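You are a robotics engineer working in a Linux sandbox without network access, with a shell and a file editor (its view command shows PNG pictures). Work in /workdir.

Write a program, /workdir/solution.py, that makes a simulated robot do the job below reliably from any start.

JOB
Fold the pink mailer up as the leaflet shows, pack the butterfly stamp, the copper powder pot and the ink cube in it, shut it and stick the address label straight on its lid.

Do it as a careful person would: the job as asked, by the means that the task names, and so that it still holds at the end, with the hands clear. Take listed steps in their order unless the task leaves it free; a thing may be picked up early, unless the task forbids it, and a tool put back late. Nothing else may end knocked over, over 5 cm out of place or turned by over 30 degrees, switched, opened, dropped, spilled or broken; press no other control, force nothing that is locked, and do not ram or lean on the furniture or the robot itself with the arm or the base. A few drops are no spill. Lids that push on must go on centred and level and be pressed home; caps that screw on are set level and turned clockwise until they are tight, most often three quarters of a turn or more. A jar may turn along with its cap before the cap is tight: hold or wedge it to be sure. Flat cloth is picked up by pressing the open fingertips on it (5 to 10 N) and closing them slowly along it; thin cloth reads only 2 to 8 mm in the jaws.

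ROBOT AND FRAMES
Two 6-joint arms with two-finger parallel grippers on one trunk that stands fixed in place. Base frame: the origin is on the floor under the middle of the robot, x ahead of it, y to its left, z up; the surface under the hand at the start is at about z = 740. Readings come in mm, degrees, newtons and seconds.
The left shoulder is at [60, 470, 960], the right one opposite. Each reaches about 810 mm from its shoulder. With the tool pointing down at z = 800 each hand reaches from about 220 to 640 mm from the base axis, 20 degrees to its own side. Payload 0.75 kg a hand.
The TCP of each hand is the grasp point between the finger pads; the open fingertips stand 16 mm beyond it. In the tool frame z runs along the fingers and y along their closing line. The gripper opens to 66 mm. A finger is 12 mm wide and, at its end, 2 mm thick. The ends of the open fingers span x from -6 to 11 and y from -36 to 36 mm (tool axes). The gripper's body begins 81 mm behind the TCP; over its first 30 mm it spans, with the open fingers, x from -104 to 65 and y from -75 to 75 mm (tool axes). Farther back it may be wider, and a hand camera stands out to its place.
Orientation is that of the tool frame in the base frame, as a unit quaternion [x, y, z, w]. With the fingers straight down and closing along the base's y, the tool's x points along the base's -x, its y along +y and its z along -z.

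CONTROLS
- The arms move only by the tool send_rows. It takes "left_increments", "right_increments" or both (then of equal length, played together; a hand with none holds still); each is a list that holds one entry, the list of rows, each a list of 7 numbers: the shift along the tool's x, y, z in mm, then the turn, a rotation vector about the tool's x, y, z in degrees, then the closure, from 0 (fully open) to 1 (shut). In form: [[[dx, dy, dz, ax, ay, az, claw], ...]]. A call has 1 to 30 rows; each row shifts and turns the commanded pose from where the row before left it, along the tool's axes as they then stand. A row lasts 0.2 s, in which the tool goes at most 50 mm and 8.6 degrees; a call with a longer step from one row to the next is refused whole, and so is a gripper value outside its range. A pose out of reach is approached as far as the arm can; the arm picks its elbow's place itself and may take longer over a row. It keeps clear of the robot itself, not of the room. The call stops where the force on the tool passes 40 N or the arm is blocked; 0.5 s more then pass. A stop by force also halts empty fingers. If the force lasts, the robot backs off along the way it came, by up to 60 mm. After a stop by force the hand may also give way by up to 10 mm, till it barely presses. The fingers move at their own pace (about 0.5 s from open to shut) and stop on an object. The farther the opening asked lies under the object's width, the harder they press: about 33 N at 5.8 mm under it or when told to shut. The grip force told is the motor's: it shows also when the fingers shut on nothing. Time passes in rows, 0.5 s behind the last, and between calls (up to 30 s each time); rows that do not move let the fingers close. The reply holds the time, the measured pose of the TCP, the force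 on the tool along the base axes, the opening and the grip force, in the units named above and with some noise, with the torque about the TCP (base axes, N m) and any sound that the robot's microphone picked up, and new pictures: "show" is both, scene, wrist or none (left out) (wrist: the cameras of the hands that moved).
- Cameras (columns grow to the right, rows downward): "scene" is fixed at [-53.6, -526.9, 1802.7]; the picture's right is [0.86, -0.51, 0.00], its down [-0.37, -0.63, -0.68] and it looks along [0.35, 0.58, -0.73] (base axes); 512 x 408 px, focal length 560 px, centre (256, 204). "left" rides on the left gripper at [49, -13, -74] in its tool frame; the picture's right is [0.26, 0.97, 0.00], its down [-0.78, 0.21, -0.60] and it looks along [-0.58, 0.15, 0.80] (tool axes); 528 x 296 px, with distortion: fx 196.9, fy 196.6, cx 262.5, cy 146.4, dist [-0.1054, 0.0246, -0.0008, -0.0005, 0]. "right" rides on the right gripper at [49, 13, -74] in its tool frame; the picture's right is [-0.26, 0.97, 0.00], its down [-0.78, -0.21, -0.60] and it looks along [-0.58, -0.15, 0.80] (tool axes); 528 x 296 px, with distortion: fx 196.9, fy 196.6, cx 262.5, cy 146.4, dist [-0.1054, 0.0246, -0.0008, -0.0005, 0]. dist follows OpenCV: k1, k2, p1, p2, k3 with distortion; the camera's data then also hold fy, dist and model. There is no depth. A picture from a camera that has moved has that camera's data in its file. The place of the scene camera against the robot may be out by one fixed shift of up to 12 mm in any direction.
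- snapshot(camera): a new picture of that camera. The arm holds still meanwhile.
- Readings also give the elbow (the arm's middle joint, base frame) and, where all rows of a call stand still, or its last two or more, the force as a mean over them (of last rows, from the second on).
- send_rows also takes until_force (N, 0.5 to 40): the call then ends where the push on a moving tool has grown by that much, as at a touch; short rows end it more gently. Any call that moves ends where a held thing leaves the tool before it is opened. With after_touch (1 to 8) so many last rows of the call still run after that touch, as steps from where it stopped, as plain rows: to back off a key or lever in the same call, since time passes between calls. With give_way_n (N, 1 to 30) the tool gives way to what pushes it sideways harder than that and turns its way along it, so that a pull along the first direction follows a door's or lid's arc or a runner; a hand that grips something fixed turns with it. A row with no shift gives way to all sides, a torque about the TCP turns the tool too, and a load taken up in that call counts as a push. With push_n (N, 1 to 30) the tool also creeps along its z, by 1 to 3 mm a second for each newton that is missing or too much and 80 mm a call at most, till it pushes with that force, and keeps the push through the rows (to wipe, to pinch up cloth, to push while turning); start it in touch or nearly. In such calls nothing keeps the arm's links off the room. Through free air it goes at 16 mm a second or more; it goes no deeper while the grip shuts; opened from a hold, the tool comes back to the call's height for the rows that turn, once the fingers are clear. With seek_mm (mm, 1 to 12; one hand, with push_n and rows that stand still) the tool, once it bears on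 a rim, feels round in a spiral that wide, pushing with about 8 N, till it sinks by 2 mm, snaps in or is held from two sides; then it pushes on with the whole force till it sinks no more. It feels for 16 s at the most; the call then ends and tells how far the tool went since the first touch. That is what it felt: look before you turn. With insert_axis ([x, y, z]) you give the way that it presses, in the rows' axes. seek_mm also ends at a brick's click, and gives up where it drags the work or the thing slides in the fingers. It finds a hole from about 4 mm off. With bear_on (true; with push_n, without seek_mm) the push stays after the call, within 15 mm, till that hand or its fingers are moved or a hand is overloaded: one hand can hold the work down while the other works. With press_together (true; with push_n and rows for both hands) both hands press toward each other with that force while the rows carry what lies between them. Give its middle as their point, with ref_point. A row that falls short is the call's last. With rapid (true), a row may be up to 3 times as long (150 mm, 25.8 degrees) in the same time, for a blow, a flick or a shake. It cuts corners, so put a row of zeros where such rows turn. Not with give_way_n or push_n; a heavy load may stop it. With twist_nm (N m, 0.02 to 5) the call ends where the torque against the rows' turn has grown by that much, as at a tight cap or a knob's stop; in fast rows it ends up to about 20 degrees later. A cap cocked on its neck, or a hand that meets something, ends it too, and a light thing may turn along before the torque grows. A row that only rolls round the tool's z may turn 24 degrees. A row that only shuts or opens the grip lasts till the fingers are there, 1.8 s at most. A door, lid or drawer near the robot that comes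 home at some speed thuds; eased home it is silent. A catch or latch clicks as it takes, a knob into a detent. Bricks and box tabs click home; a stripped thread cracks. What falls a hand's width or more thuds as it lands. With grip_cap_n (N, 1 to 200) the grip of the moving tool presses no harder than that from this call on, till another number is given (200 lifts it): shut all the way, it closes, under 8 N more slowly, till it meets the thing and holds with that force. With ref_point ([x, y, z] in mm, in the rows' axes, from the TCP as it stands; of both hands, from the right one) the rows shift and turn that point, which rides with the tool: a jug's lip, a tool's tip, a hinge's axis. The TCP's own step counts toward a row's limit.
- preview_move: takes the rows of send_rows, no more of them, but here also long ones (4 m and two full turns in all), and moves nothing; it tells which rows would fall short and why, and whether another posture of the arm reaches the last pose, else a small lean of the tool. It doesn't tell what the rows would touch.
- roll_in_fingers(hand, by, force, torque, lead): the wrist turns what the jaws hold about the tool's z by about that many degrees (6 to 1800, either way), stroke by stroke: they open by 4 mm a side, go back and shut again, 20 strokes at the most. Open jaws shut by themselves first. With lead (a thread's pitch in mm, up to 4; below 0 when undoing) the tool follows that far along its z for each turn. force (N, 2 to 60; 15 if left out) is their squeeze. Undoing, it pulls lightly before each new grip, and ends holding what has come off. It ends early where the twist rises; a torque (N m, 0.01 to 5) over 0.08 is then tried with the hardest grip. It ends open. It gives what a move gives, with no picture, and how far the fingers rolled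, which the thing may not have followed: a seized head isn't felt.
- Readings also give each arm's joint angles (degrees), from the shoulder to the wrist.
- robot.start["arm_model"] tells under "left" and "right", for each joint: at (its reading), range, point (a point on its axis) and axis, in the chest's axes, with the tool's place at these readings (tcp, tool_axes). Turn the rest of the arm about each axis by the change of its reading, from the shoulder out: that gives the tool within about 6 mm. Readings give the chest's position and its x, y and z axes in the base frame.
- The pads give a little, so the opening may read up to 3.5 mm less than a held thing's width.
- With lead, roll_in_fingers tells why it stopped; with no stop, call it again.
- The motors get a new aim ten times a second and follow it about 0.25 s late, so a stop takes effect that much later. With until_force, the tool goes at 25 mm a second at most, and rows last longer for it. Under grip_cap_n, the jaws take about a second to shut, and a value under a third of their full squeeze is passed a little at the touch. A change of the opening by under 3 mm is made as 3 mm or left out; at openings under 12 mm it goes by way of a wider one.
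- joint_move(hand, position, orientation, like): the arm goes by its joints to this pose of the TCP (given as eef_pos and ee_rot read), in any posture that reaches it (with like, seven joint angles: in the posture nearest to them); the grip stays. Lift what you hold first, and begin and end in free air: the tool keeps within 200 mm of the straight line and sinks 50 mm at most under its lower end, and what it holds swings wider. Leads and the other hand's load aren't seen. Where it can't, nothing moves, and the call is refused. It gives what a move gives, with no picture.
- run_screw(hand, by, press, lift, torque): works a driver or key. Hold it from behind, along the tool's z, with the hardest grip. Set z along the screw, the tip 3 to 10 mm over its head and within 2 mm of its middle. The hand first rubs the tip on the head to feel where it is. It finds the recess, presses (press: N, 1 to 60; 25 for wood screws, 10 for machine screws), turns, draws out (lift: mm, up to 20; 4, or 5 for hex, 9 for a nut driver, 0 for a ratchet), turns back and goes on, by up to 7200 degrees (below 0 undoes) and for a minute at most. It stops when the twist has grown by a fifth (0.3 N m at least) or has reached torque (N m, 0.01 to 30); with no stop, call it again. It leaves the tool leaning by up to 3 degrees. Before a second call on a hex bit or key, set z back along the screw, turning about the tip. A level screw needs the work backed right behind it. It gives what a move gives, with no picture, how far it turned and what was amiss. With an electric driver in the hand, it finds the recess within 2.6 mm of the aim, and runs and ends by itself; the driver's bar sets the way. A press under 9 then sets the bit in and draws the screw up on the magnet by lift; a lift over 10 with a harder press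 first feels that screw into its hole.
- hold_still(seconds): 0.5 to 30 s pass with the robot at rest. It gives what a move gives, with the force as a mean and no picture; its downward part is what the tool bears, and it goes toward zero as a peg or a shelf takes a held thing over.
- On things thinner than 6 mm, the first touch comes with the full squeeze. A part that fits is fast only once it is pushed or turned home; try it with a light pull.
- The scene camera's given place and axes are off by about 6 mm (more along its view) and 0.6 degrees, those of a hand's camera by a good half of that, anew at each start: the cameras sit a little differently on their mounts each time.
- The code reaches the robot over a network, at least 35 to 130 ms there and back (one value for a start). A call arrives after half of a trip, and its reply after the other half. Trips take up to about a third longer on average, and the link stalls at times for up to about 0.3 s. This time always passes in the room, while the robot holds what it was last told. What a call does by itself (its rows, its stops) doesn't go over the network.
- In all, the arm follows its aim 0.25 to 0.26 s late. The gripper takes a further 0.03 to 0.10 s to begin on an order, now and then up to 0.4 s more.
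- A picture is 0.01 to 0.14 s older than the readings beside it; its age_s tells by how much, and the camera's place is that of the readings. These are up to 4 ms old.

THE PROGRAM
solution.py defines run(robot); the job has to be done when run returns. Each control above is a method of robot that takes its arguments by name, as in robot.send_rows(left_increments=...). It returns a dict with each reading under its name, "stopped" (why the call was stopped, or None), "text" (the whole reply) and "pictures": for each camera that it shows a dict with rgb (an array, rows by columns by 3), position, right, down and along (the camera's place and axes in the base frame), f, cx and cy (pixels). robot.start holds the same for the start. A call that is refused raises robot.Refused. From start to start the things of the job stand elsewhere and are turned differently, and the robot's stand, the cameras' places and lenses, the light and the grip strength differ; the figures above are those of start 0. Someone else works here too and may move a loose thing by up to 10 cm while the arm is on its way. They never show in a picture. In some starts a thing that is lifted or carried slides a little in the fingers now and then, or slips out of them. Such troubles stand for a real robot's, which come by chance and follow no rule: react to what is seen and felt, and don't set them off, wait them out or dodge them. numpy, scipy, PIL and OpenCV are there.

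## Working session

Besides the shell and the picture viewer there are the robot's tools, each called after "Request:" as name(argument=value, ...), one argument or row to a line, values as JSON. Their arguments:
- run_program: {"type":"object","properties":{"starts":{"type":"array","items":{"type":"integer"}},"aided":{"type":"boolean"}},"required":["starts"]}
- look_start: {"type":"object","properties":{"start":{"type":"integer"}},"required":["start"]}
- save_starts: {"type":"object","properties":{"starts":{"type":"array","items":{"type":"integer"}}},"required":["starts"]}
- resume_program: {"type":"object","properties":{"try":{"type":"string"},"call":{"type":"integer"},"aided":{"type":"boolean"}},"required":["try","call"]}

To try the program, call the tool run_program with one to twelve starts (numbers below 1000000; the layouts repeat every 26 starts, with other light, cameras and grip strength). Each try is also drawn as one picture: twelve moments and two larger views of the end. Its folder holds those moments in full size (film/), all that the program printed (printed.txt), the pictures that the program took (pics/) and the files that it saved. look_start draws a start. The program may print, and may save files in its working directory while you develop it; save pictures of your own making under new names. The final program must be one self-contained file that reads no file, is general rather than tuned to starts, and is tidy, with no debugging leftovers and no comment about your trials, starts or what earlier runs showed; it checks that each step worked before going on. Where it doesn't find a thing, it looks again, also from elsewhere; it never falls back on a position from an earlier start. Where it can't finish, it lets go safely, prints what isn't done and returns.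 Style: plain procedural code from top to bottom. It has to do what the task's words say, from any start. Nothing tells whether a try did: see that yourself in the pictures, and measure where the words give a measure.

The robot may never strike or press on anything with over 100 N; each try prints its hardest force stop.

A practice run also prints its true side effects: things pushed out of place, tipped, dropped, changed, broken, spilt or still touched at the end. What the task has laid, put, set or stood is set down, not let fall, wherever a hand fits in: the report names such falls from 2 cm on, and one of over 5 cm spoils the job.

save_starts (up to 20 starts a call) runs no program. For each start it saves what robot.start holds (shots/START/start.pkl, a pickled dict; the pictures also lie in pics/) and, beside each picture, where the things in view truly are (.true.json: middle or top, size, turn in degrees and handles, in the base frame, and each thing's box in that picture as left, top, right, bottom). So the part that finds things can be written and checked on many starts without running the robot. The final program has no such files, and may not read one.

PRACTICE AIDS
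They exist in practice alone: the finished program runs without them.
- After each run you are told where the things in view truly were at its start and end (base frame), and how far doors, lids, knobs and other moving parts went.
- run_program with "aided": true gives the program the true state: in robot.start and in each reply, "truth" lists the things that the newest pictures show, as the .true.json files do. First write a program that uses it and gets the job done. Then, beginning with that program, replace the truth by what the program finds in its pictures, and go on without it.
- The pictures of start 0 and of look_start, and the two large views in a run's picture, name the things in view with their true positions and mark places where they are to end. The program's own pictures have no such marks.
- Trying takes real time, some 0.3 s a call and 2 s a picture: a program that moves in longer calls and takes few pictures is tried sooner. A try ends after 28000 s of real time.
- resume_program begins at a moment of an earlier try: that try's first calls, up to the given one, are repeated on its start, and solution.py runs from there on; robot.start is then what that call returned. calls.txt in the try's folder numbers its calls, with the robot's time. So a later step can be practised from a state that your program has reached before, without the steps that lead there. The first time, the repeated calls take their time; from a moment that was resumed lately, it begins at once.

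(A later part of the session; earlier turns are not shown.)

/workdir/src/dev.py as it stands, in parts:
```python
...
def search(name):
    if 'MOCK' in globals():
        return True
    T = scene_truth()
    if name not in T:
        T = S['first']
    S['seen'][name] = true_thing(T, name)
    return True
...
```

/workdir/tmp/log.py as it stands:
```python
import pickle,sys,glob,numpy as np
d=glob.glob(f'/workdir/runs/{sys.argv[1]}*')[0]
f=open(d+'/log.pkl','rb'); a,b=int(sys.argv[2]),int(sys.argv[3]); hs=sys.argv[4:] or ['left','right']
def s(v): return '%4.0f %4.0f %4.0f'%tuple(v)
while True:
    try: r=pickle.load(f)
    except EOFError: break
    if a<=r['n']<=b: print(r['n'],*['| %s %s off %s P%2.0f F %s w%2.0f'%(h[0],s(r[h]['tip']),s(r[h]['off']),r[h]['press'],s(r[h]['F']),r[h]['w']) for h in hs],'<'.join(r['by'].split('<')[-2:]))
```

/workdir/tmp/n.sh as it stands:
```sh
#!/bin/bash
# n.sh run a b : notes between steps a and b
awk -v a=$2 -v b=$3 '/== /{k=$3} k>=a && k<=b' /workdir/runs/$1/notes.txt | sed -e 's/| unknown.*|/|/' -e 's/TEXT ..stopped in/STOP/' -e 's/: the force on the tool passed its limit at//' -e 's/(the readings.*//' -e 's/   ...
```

```bash
cd /workdir && tmp/n.sh 066_start10 12 13 170 | tail -8; python3 tmp/log.py 066_start10 338 368 left | cut -c1-190; tmp/n.sh 065_start2 13 13 170 | head -8
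```

```text
 314 [381 14 -95] Lbe=90 B=72 F=87 Rin=19 | moved [-1 0 -0.4] | roll_side:1319
 318 probe over [0 0 0] Lbe=91 Rtop=71 Rin=26 Rout=85 Rfe=89 Rbe=89 B=72 | l off [1 3 4] w1.9 r off [ 0 -0 1] w49.1 
 321 probe curl [0 0 0] Rin=59 Lbe=90 Rout=90 Rfe=89 Rtop=96 Rbe=91 F=87 | l off [1 1 5] w1.9 r off [-1 -1 4] w29.4 
 324 probe pinch [0 1 0] Rin=107 Rout=90 Lbe=90 Rfe=90 Rtop=74 Rbe=90 B=85 | l off [1 1 5] w1.9 r off [ 4 1 -0] w8.6 
 331 probe free [ 0 1 -0] Lbe=90 Rtop=76 Rin=103 Rout=90 Rfe=89 Rbe=89 | l off [1 1 5] w1.9 r off [-0 -0 -1] w32.8 
 334 TEXT ['heard: click']
 341 [381 15 -95] Lbe=90 B=86 F=88 Rin=98 | moved [ 0 1 -0.2] | roll_side:1345
 341 == 13 latch the right side
338 | l  -83   32   30 off    2    0    5 P11 F   -1   -1   18 w 2 look<roll_side:1345
342 | l  -81   33   30 off    3    2    6 P 0 F   -1   -1   -4 w 2 let_go<latch_side:1358
343 | l  -80   33   31 off    4    2    7 P 0 F   -1   -0   -2 w22 let_go<latch_side:1358
344 | l  -84   24   32 off   -1    2   -1 P 0 F    6    5   -7 w22 let_go<latch_side:1358
345 | l  -85   23   32 off   -1    1   -0 P 0 F    5    4   -7 w22 hold_for<crease_side:1278
346 | l  -85   23   33 off   -1    1    0 P 0 F    5    4   -7 w22 hold_for<crease_side:1278
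347 | l  -85   23   33 off   -1    1    0 P 0 F    5    4   -6 w22 hold_for<crease_side:1278
348 | l  -85   23   33 off   -1    1    0 P 0 F    4    3   -7 w22 hold_for<crease_side:1278
349 | l  -85   23   33 off   -1    1    1 P 0 F    4    3   -6 w22 hold_for<crease_side:1278
350 | l  -85   23   34 off   -1    1    1 P 0 F    4    3   -5 w22 hold_for<crease_side:1278
351 | l  -81   31   38 off    1    1    5 P 0 F    3    2   -3 w22 hold_for<crease_side:1278
352 | l -153    6   88 off   -1   -0   -2 P 0 F    1    2   -6 w22 hold_for<crease_side:1278
353 | l -148  -78  204 off    2    2    4 P 0 F    3    2   -4 w66 hold_for<crease_side:1278
357 | l -146  -82  204 off    0    1    2 P 0 F    3    1   -4 w66 heel<crease_side:1280
358 | l -181   -9  115 off   -2    1    5 P 0 F    1    1    4 w66 descend<crease_side:1281
359 | l -177   -9   27 off    3    1    1 P 0 F   -5   -6    5 w66 descend<crease_side:1281
360 | l -181   -9   25 off   -1    1   -1 P 0 F    3    2   -3 w66 descend<crease_side:1281
361 | l -179  -10   26 off    1   -0    0 P 0 F   -2   -2   -3 w66 descend<crease_side:1281
362 | l -160   -9   26 off   -1    1   -0 P 0 F   -6   -5    4 w66 glide<crease_side:1282
364 | l -158   -9   25 off    0    1   -1 P 0 F   -4   -4    3 w66 heel<crease_side:1284
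365 | l  -81  -18   91 off  -22    0    3 P 0 F   -9   -7    1 w66 glide<crease_side:1285
366 | l  -61  -17   86 off   -2    2   -2 P 0 F  -10   -5    2 w66 glide<crease_side:1285
368 | l  -39  -15   58 off   -3    2   -4 P 0 F    2    1    3 w42 glide<crease_side:1287
 397 == 13 crease the left side
 408 [336 61 -87] Rfe=89 Rin=90 Rout=90 Rtop=91 F=88 B=90 Lfe=88 Lbe=90 | moved [ 1.3 0.7 -0.7] | crease_side:1217
 414 probe heeled [-0 -4 -0] Rfe=89 Rin=90 Rout=90 Rtop=91 Lfe=88 F=88 Lbe=90 T=6 | l off [2 2 1] w66.1 r off [ 3 -1 -2] w8.3 
 418 probe up [ 0 -2 -0] Rfe=90 Rin=90 Rout=90 Rtop=91 Lin=4 Ltop=5 Lfe=89 Lout=86 F=89 Lbe=90 | l off [2 0 1] w66.1 r off [ 3 -1 -2] w8.3 
 420 probe 70 [ 0 -2 -0] Rfe=90 Rin=90 Rout=90 Rtop=91 Lin=10 Ltop=85 Lfe=89 F=89 Lout=90 Lbe=90 | l off [4 2 3] w42.1 r off [ 3 -1 -2] w8.3 
 422 probe 118 [ 0 -2 -0] Rfe=90 Rin=90 Rout=90 Lin=36 Rtop=91 Ltop=98 Lfe=89 Lout=89 Lbe=90 F=89 | l off [6 2 4] w10.4 r off [ 2 -1 -2] w8.3 
 427 [336 60 -87] Rfe=90 Rin=90 Rout=90 Rtop=91 F=89 B=90 Lin=15 Lfe=88 | moved [ 0 -1 -0.2] | crease_side:1233
```

```bash
cd /workdir && tmp/n.sh 066_start22 2 13 200 | grep -v '^ *[0-9]* \[.*moved \[0 0 0\]' | sed -n '1,200p' | awk '/== 11/{p=1} p' | head -40; grep -n "spot\|gauge" runs/066_start22/notes.txt | head -5
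```

```text
 329 == 11 crease the right side
 343 [426 67 -80] Lfe=91 Rfe=88 Lbe=91 F=83 | moved [-3.9 -7.6 -0.6] | crease_side:1278
 353 [412 69 -79] Lbe=88 Lfe=91 B=79 F=83 | moved [-14 1.1 0.4] | crease_side:1278
 359 STOP row 6 (right hand) 41 N 
 368 [407 63 -78] Lbe=86 Lout=7 Lfe=91 B=79 F=83 T=7 | moved [-5.4 -5 1.6] | 
 372 [393 57 -74] Lbe=85 Lfe=91 B=81 F=83 | moved [-13.7 -6.8 3.2] | crease_side:1278
 378 STOP row 3 (right hand) 40 N 
 387 [393 59 -71] Lbe=81 Lout=6 Lfe=91 B=80 F=83 Rbe=79 T=6 | moved [-0.2 1.9 3.3] | 
 391 [383 54 -65] Lbe=82 Lfe=91 B=80 F=83 | moved [-9.8 -4.8 6.1] | crease_side:1278
 398 probe heeled [1 2 2] Lbe=80 Lout=5 Lfe=91 Rfe=88 T=5 | l off [ -7 -17 -7] w1.9 r off [ 2 -1 -1] w66.0 
 402 probe up [-3 -2 -2] Lbe=84 Rin=5 Rtop=6 Lfe=91 Rfe=88 Rout=82 Rbe=87 | l off [ -3 -18 -6] w1.9 r off [ 5 -0 -1] w66.0 
 404 probe 70 [-6 -1 -3] Lbe=85 Rin=10 Rtop=77 Lfe=91 Rfe=108 Rout=92 Rbe=103 | l off [ -4 -17 -6] w1.9 r off [4 2 4] w41.9 
 407 probe 118 [-15 -8 0] Lbe=89 Rin=56 Rtop=82 Rout=88 Rbe=89 Rfe=89 Lfe=95 B=81 T=5 | l off [ 2 -8 6] w1.9 r off [-2 3 8] w9.6 
 412 [365 43 -66] Lbe=89 Lfe=96 B=80 F=86 Rbe=88 T=4 | moved [-18.2 -10.9 -1.5] | crease_side:1294
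 412 == 12 roll the right side over
 416 [347 36 -64] Lbe=85 Lfe=91 B=70 F=83 Rbe=88 | moved [-18 -6.8 2.7] | roll_side:1319
 422 probe over [0 0 0] Lbe=85 Rtop=65 Rin=36 Rfe=88 Rout=82 Rbe=88 Lfe=91 | l off [ -4 -14 -4] w1.9 r off [2 1 1] w49.3 
 424 STOP row 17 (right hand) 40 N 
 433 [342 36 -59] Lbe=85 Lfe=91 B=71 F=81 Rbe=92 | moved [-5 0.1 5.1] | 
 437 [332 38 -59] Lbe=90 Lfe=91 B=54 F=81 Rbe=92 T=4 | moved [-10.1 2 -0.1] | roll_side:1319
 443 probe over [ 0 -1 -0] Lbe=89 Rin=54 Rtop=51 Rout=72 Rfe=88 Rbe=92 Lfe=91 B=57 T=2 | l off [-5 5 4] w1.9 r off [2 5 6] w49.3 
 446 probe curl [3 9 3] Lbe=87 Rin=107 Rtop=5 Rout=95 Rfe=130 Rbe=129 Lfe=91 T=2 | l off [-7 13 4] w1.9 r off [-17 13 36] w40.0 
 450 probe pinch [-2 5 1] Lbe=88 Rtop=48 Rin=64 Rout=88 Rfe=110 Rbe=92 Lfe=91 T=2 | l off [-5 10 4] w1.9 r off [-2 12 15] w0.0 
 459 [324 43 -61] Lbe=92 Lfe=91 B=74 F=78 Rbe=86 T=4 | moved [-7.9 5.1 -2.5] | 
 463 [323 47 -61] Lbe=89 Lfe=91 B=60 F=78 Rbe=86 T=5 | moved [-1 4 0.2] | roll_side:1319
 468 probe over [0 2 1] Lbe=88 Rin=77 Rtop=36 Rfe=88 Rout=72 Rbe=88 Lfe=91 B=60 T=5 | l off [-6 9 4] w1.9 r off [-0 1 2] w49.0 
 471 probe curl [ 9 10 4] Lbe=86 Rin=106 Rtop=8 Rfe=118 Rout=95 Rbe=125 Lfe=91 T=3 | l off [-7 15 6] w1.9 r off [-17 11 34] w43.4 
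 474 probe pinch [0 6 1] Lbe=88 Rtop=38 Rin=124 Rfe=90 Rout=90 Rbe=90 Lfe=91 T=5 | l off [-5 10 6] w1.9 r off [-3 2 4] w10.8 
 481 probe free [3 6 3] Lbe=87 Rin=77 Rtop=27 Rfe=88 Rout=66 Lfe=91 Rbe=88 T=5 | l off [-5 10 6] w1.9 r off [-2 -1 -0] w32.9 
 492 [326 52 -58] Lbe=86 Lfe=91 B=74 F=78 Rbe=92 T=5 | moved [3.1 5 3.3] | roll_side:1345
 492 == 13 latch the right side
 495 STOP row 8 (right hand) 40 N 
 504 [322 54 -59] Lbe=88 B=70 F=78 Rbe=88 Lfe=91 T=4 | moved [-3.9 2.1 -1.5] | 
 507 STOP row 7 (right hand) 40 N 
 516 [318 55 -61] Lbe=90 Lfe=91 B=66 F=78 Rbe=73 T=4 | moved [-4 1 -1.4] | 
 519 STOP row 4 (right hand) 42 N 
 528 [315 59 -62] Lbe=92 B=64 F=78 Rbe=72 Lfe=91 T=3 | moved [-2.9 3.1 -1.7] | 
 540 probe free [-1 -3 -0] Lbe=92 Rfe=86 Rin=63 Lfe=91 Rout=21 Rbe=75 Rtop=19 T=3 | l off [-9 13 7] w1.9 r off [ 1 0 -1] w32.9 
 546 STOP row 7 (right hand): the held thing left the tool; the commanded pose is now the measured one']
 553 [318 55 -60] Lbe=90 Lfe=91 B=63 F=78 T=3 | moved [ 3 -3 2.4] | latch_side:1355
2:  35 gauge [ 0.3 -2.6 -0.6]
```

View /workdir/runs/066_start22/film.png

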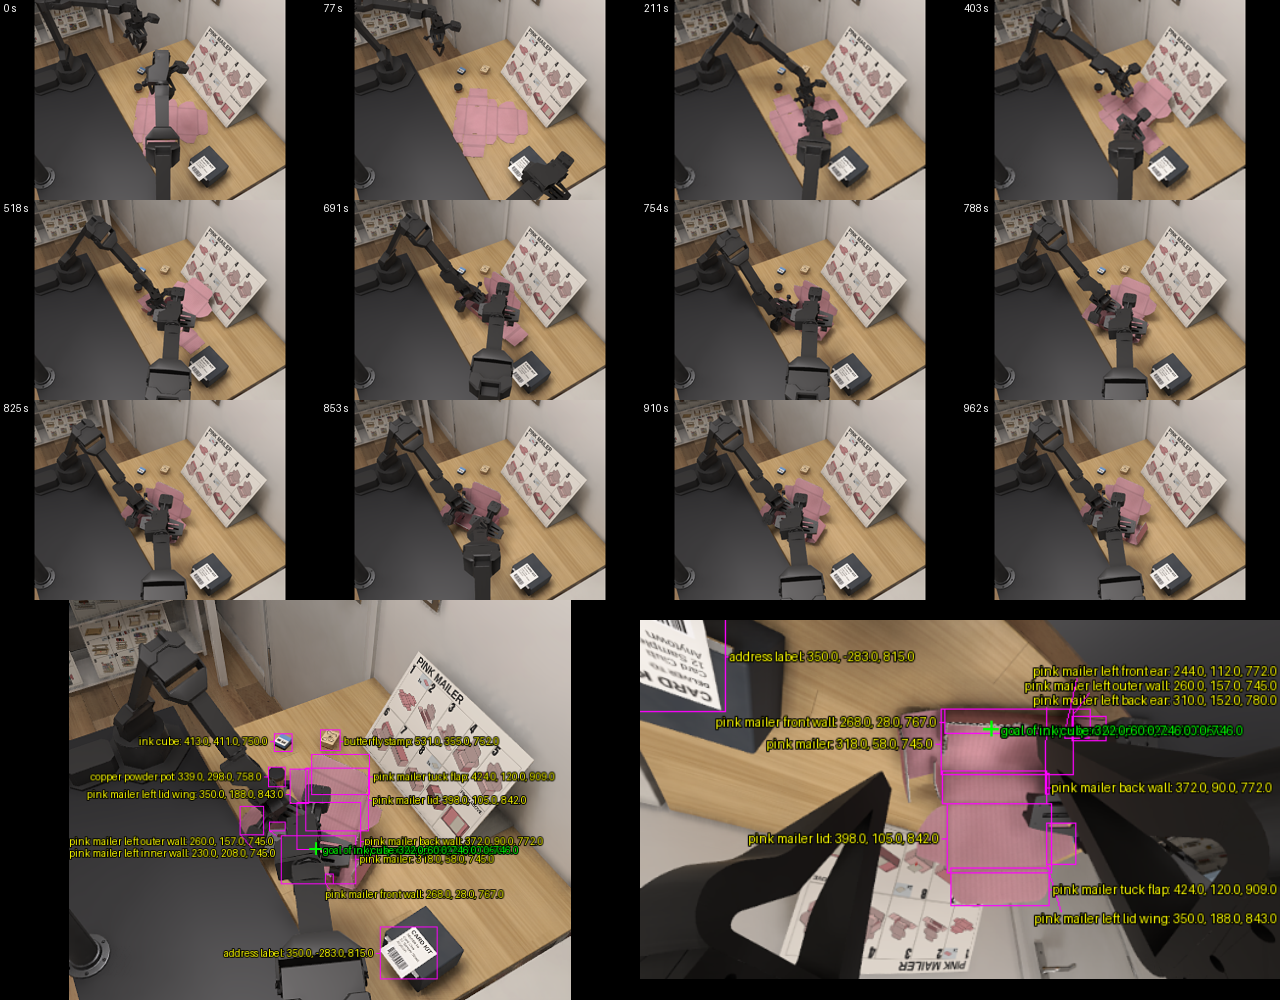

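```bash
cd /workdir && cat > tmp/yaw.py <<'E'
import sys,glob,re
for d in sorted(glob.glob('/workdir/runs/%s*/notes.txt'%sys.argv[1])):
    out={};k=0
    for l in open(d):
        m=re.search(r'== (\d+)',l)
        if m: k=int(m.group(1)); continue
        m=re.match(r' *\d+ \[ *(-?\d+)\.? +(-?\d+)\.? +(-?\d+)\.?\]',l)
        if m: out[k]=m.groups()
    print(d.split('/')[-2][4:].ljust(8),' '.join('%d:%s'%(k,v[2][1:]) for k,v in out.items()))
E
python3 tmp/yaw.py 065; python3 tmp/yaw.py 066; python3 tmp/log.py 066_start22 344 360 | cut -c1-170; tmp/n.sh 066_start22 5 10 150
```

```text
start0   2:90 3:90 4:90 5:88 6:85 7:85 8:85 9:84 10:84 11:84 12:83 13:84 14:84 15:83 16:83 17:83 18:85 19:81 20:80
start14  2:86 3:87 4:87 5:85 6:84 7:84 8:84 9:83 10:83 11:81 12:72
start15  2:86 3:87 4:87 5:86 6:83 7:84 8:84 9:84 10:84 11:87 12:87 13:87 14:87 15:87 16:87 17:87 18:88 19:85 20:85 21:85
start16  2:92 3:92 4:92 5:93 6:92 7:92 8:92 9:92 10:93 11:94 12:95 13:95 14:95 15:95 16:117 17:117 18:118
start19  2:94 3:94 4:94 5:91 6:88 7:88 8:88 9:87 10:88
start2   2:93 3:93 4:92 5:91 6:88 7:90 8:90 9:89 10:89 11:87 12:86 13:87 14:88 15:87 16:87 17:87 18:89 19:84 20:83 21:83
start5   2:90 3:90 4:90 5:91 6:88 7:88 8:88 9:88 10:88 11:88 12:86 13:87 14:86 15:86 16:86 17:86 18:87 19:82 20:82 21:82
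start8   2:89 3:89 4:89 5:90 6:88 7:88 8:88 9:88 10:88 11:89 12:88 13:89 14:89 15:90 16:90 17:90 18:91 19:88 20:87 21:87
start0   2:89 3:89 4:89 5:88 6:86 7:86 8:86 9:85 10:85
start10  2:89 3:89 4:89 5:93 6:92 7:92 8:92 9:92 10:92 11:95 12:95 14:90 15:90
start14  2:87 3:87 4:86 5:84 6:82 7:82 8:82 9:82 10:82 11:82 12:80 14:90 15:90 17:91 18:90 19:91 20:85 21:83 22:83
start16  2:92 3:92 4:92 5:94 6:92 7:92 8:92 9:92 10:93 11:93 12:93 14:90 15:89
start19  2:94 3:94 4:94 5:91 6:88 7:88 8:88 9:87 10:88 11:88 12:84 14:90 15:88
start22  2:95 3:95 4:95 5:81 6:80 7:80 8:80 9:79 10:79 11:66 12:58 13:60
start23  2:94 3:95 4:95 5:94 6:92 7:92 8:92 9:91 10:91 11:89 12:86 14:90 15:89
start7   2:93 3:93 4:93 5:94 6:92 7:92 8:92 9:92 10:92 11:92 12:91 14:90 15:91 17:89 18:88 19:90 20:85 21:84 22:84
344 | l  -85   66  106 off    0    3   -4 P 0 F   -9  -11   -0 w33 | r  151 -128  204 off    0   -2    4 P 0 F   -2    2   -2 w66 hold_for<crease_side:1278
345 | l  -87   61   27 off   -2   -1   -3 P 0 F    3    3    3 w33 | r  151 -128  205 off    0   -2    4 P 0 F   -2    1   -1 w66 hold_for<crease_side:1278
346 | l  -86   60   26 off   -1   -2   -4 P 0 F    3    3    4 w33 | r  151 -128  205 off    0   -2    4 P 0 F   -2    1   -1 w66 hold_for<crease_side:1278
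347 | l  -86   59   25 off   -1   -4   -5 P 0 F   -1   -1    2 w33 | r  151 -128  205 off    0   -2    4 P 0 F   -2    2   -1 w66 hold_for<crease_side:1278
348 | l  -86   59   25 off   -2   -3   -6 P 0 F   -2   -2    4 w 2 | r  151 -128  205 off    0   -2    4 P 0 F   -2    2   -1 w66 hold_for<crease_side:1278
349 | l  -86   59   25 off   -1   -4   -6 P 6 F   -7   -9    9 w 2 | r  151 -128  205 off    1   -2    4 P 0 F   -2    1   -2 w66 hold_for<crease_side:1278
350 | l  -89   27   23 off   -4  -10   -6 P11 F    5    7   10 w 2 | r  151 -128  205 off    1   -2    5 P 0 F   -2    1   -1 w66 hold_for<crease_side:1278
354 | l  -86   37   23 off   -2  -14   -7 P11 F   10    6   -0 w 2 | r  154 -116  205 off    1   -2    5 P 0 F   -2    0   -1 w66 heel<crease_side:1280
355 | l  -86   37   23 off   -2  -14   -7 P11 F    8    5    0 w 2 | r  176  -13  110 off   -4   -3    0 P 0 F    4   -9    2 w66 descend<crease_side:1281
356 | l  -86   37   23 off   -2  -15   -6 P11 F    6    4   -0 w 2 | r  166    2   56 off  -14   12   30 P 0 F   -1   -7   22 w64 descend<crease_side:1281
357 | l  -87   36   23 off   -2  -15   -7 P11 F    6    5   -0 w 2 | r  166    2   54 off  -14   12   28 P 0 F   -6   -1   30 w63 descend<crease_side:1281
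358 | l  -87   36   23 off   -3  -15   -7 P11 F    6    3   -1 w 2 | r  167    3   53 off  -13   13   27 P 0 F  -13   11   33 w62 descend<crease_side:1281
359 | l  -87   36   23 off   -3  -15   -7 P11 F   -3   -2    4 w 2 | r  161   -2   46 off    3    9   20 P 0 F   -6    5   -1 w65 glide<crease_side:1282
360 | l  -83   33   25 off    1  -18   -5 P11 F    5    5   -2 w 2 | r  161   -2   46 off   -0   -0    0 P 0 F   -7    5   -3 w65 
 124 == 5 fold the back wall
 136 [322 51 -95] Rbe=92 Lbe=92 | moved [-3.1 1.5 -0 ] | fold_back_wall:1159
 149 [321 51 -94] Rbe=92 B=26 Lbe=89 | moved [-1 0 1.1] | fold_back_wall:1165
 161 [337 49 -88] Rbe=91 B=24 Lbe=89 | moved [-63.1 -0.7 6.2] | fold_back_wall:1159
 176 [332 47 -84] Rbe=79 B=20 Lbe=87 | moved [-5 -1.9 3.4] | fold_back_wall:1165
 188 [386 52 -83] Rbe=79 B=23 Lbe=87 | moved [-9.1 6.8 1.8] | fold_back_wall:1159
 203 [385 51 -81] Rbe=79 B=36 Lbe=89 | moved [-1 -1 1.8] | fold_back_wall:1165
 203 == 6 lift the front wall
 206 [385 51 -81] Rbe=79 B=36 Lbe=89 | moved [0 0 0] | start_front_wall:1173
 218 [384 51 -82] Lbe=92 Lout=4 B=34 T=16 | moved [-1 -0.3 -1.4] | start_front_wall:1179
 238 [389 51 -80] F=44 B=34 Lbe=91 Rbe=79 | moved [5 0.2 2.6] | start_front_wall:1189
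 238 == 7 fold the front wall
 248 [389 49 -80] B=34 F=44 Rbe=79 Lbe=91 | moved [-0 -2 0] | fold_front_wall:1198
 261 [389 50 -80] B=34 F=83 Rbe=79 Lfe=-15 Rfe=-15 | moved [0 1 0] | fold_front_wall:1205
 261 == 8 fold the right front ear
 272 [387 50 -80] F=77 Lfe=-15 B=34 Lbe=91 Rfe=-15 Rbe=79 | moved [-2 0 0] | fold_front_ear:1214
 285 [386 52 -80] F=73 Rfe=88 Lfe=-15 B=34 Lbe=91 Rbe=79 | moved [-1 2 0] | fold_front_ear:1221
 285 == 9 fold the left front ear
 296 [409 53 -79] F=73 Rfe=88 B=33 Rbe=79 Lfe=-15 Lbe=91 | moved [-6.1 2.5 0.6] | fold_front_ear:1214
 309 [410 50 -79] F=66 Rfe=88 Lfe=91 B=33 Rbe=79 Lbe=91 | moved [ 1 -3 0.4] | fold_front_ear:1221
 309 == 10 set the front wall upright
 319 [410 50 -79] B=33 F=66 Rfe=88 Rbe=79 Lfe=91 Lbe=91 | moved [ 0 0 -0.4] | right_front_wall:1230
 329 [410 50 -79] F=83 B=33 Rfe=88 Rbe=79 Lfe=91 Lbe=91 | moved [0 0 0] | right_front_wall:1235
```

```bash
cd /workdir && python3 tmp/log.py 066_start14 341 350 | cut -c1-150; grep -n "STOP\|stopped" runs/066_start7/notes.txt | cut -c1-80; python3 tmp/log.py 066_start22 149 158 right | cut -c1-150
```

```text
343 | l  -82   36   27 off    1    3    2 P 0 F   -0   -0   -4 w 2 | r  135 -107  201 off    0   -0    0 P 0 F   -5    4   -3 w66 let_go<latch_side:13
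344 | l  -82   35   28 off    1    2    3 P 0 F   -2    0   -5 w22 | r  135 -108  201 off    0   -1    1 P 0 F   -5    5   -3 w66 let_go<latch_side:13
345 | l  -84   26   32 off   -1    2   -1 P 0 F    8    4   -7 w22 | r  135 -108  201 off    1   -1    1 P 0 F   -5    4   -2 w66 let_go<latch_side:13
346 | l  -85   25   32 off   -2    1   -0 P 0 F    7    2   -7 w22 | r   81  -13   80 off   -4    1    5 P 0 F    7   -6    4 w24 hold_for<crease_side
347 | l  -85   25   33 off   -2    1    0 P 0 F    5    2   -6 w22 | r   77   -7   57 off   -8    7   31 P 0 F    9  -13   28 w25 hold_for<crease_side
348 | l  -86   25   33 off   -2    1    1 P 0 F   -1   -1    0 w22 | r   77   -5   58 off   -8    9   32 P 0 F   -4    2    3 w24 hold_for<crease_side
349 | l  -85   24   32 off   -1    0   -1 P 0 F    5    1   -5 w22 | r   77   -5   58 off   -0   -0    0 P 0 F   -3    2    0 w24 
350 | l  -85   24   32 off   -1    0   -0 P 0 F    6    1   -6 w46 | r   77   -5   58 off    0    0    0 P 0 F   -3    1   -0 w24 
9:  98 TEXT ['stopped in row 13 (right hand): the force on the tool passed its l
58: 419 TEXT ['stopped in row 6 (right hand): the force on the tool passed its l
100: 666 TEXT ['stopped in row 3 (right hand): the held thing left the tool; the
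150 | r   56  -22   10 off    1   -4   -4 P 0 F  -10    5   -8 w 0 pin<fold_back_wall:1158
151 | r   51  -18   19 off   -4    4    5 P 0 F   -3    2    3 w 0 pin<fold_back_wall:1158
152 | r   52  -20   16 off   -4    2    4 P 0 F   -0   -1    2 w 0 pin<fold_back_wall:1158
153 | r   52  -21   14 off   -3    1    2 P 0 F   -1    0    3 w 0 pin<fold_back_wall:1158
154 | r   54  -21   12 off   -1    1   -0 P 0 F   -9    1   -4 w 0 pin<fold_back_wall:1158
155 | r   55  -20    7 off    0    2    4 P 8 F   -0   -0    3 w 0 pin<fold_back_wall:1158
156 | r   51   59    6 off   -0    2    4 P 8 F    3    2    5 w 0 pin<fold_back_wall:1158
157 | r   55  -21    6 off   -0    1    3 P15 F   -2    3   12 w 0 pin<fold_back_wall:1158
158 | r   55  -21    6 off   -0    1    3 P15 F   -3    3   12 w 0 look<fold_back_wall:1159
```

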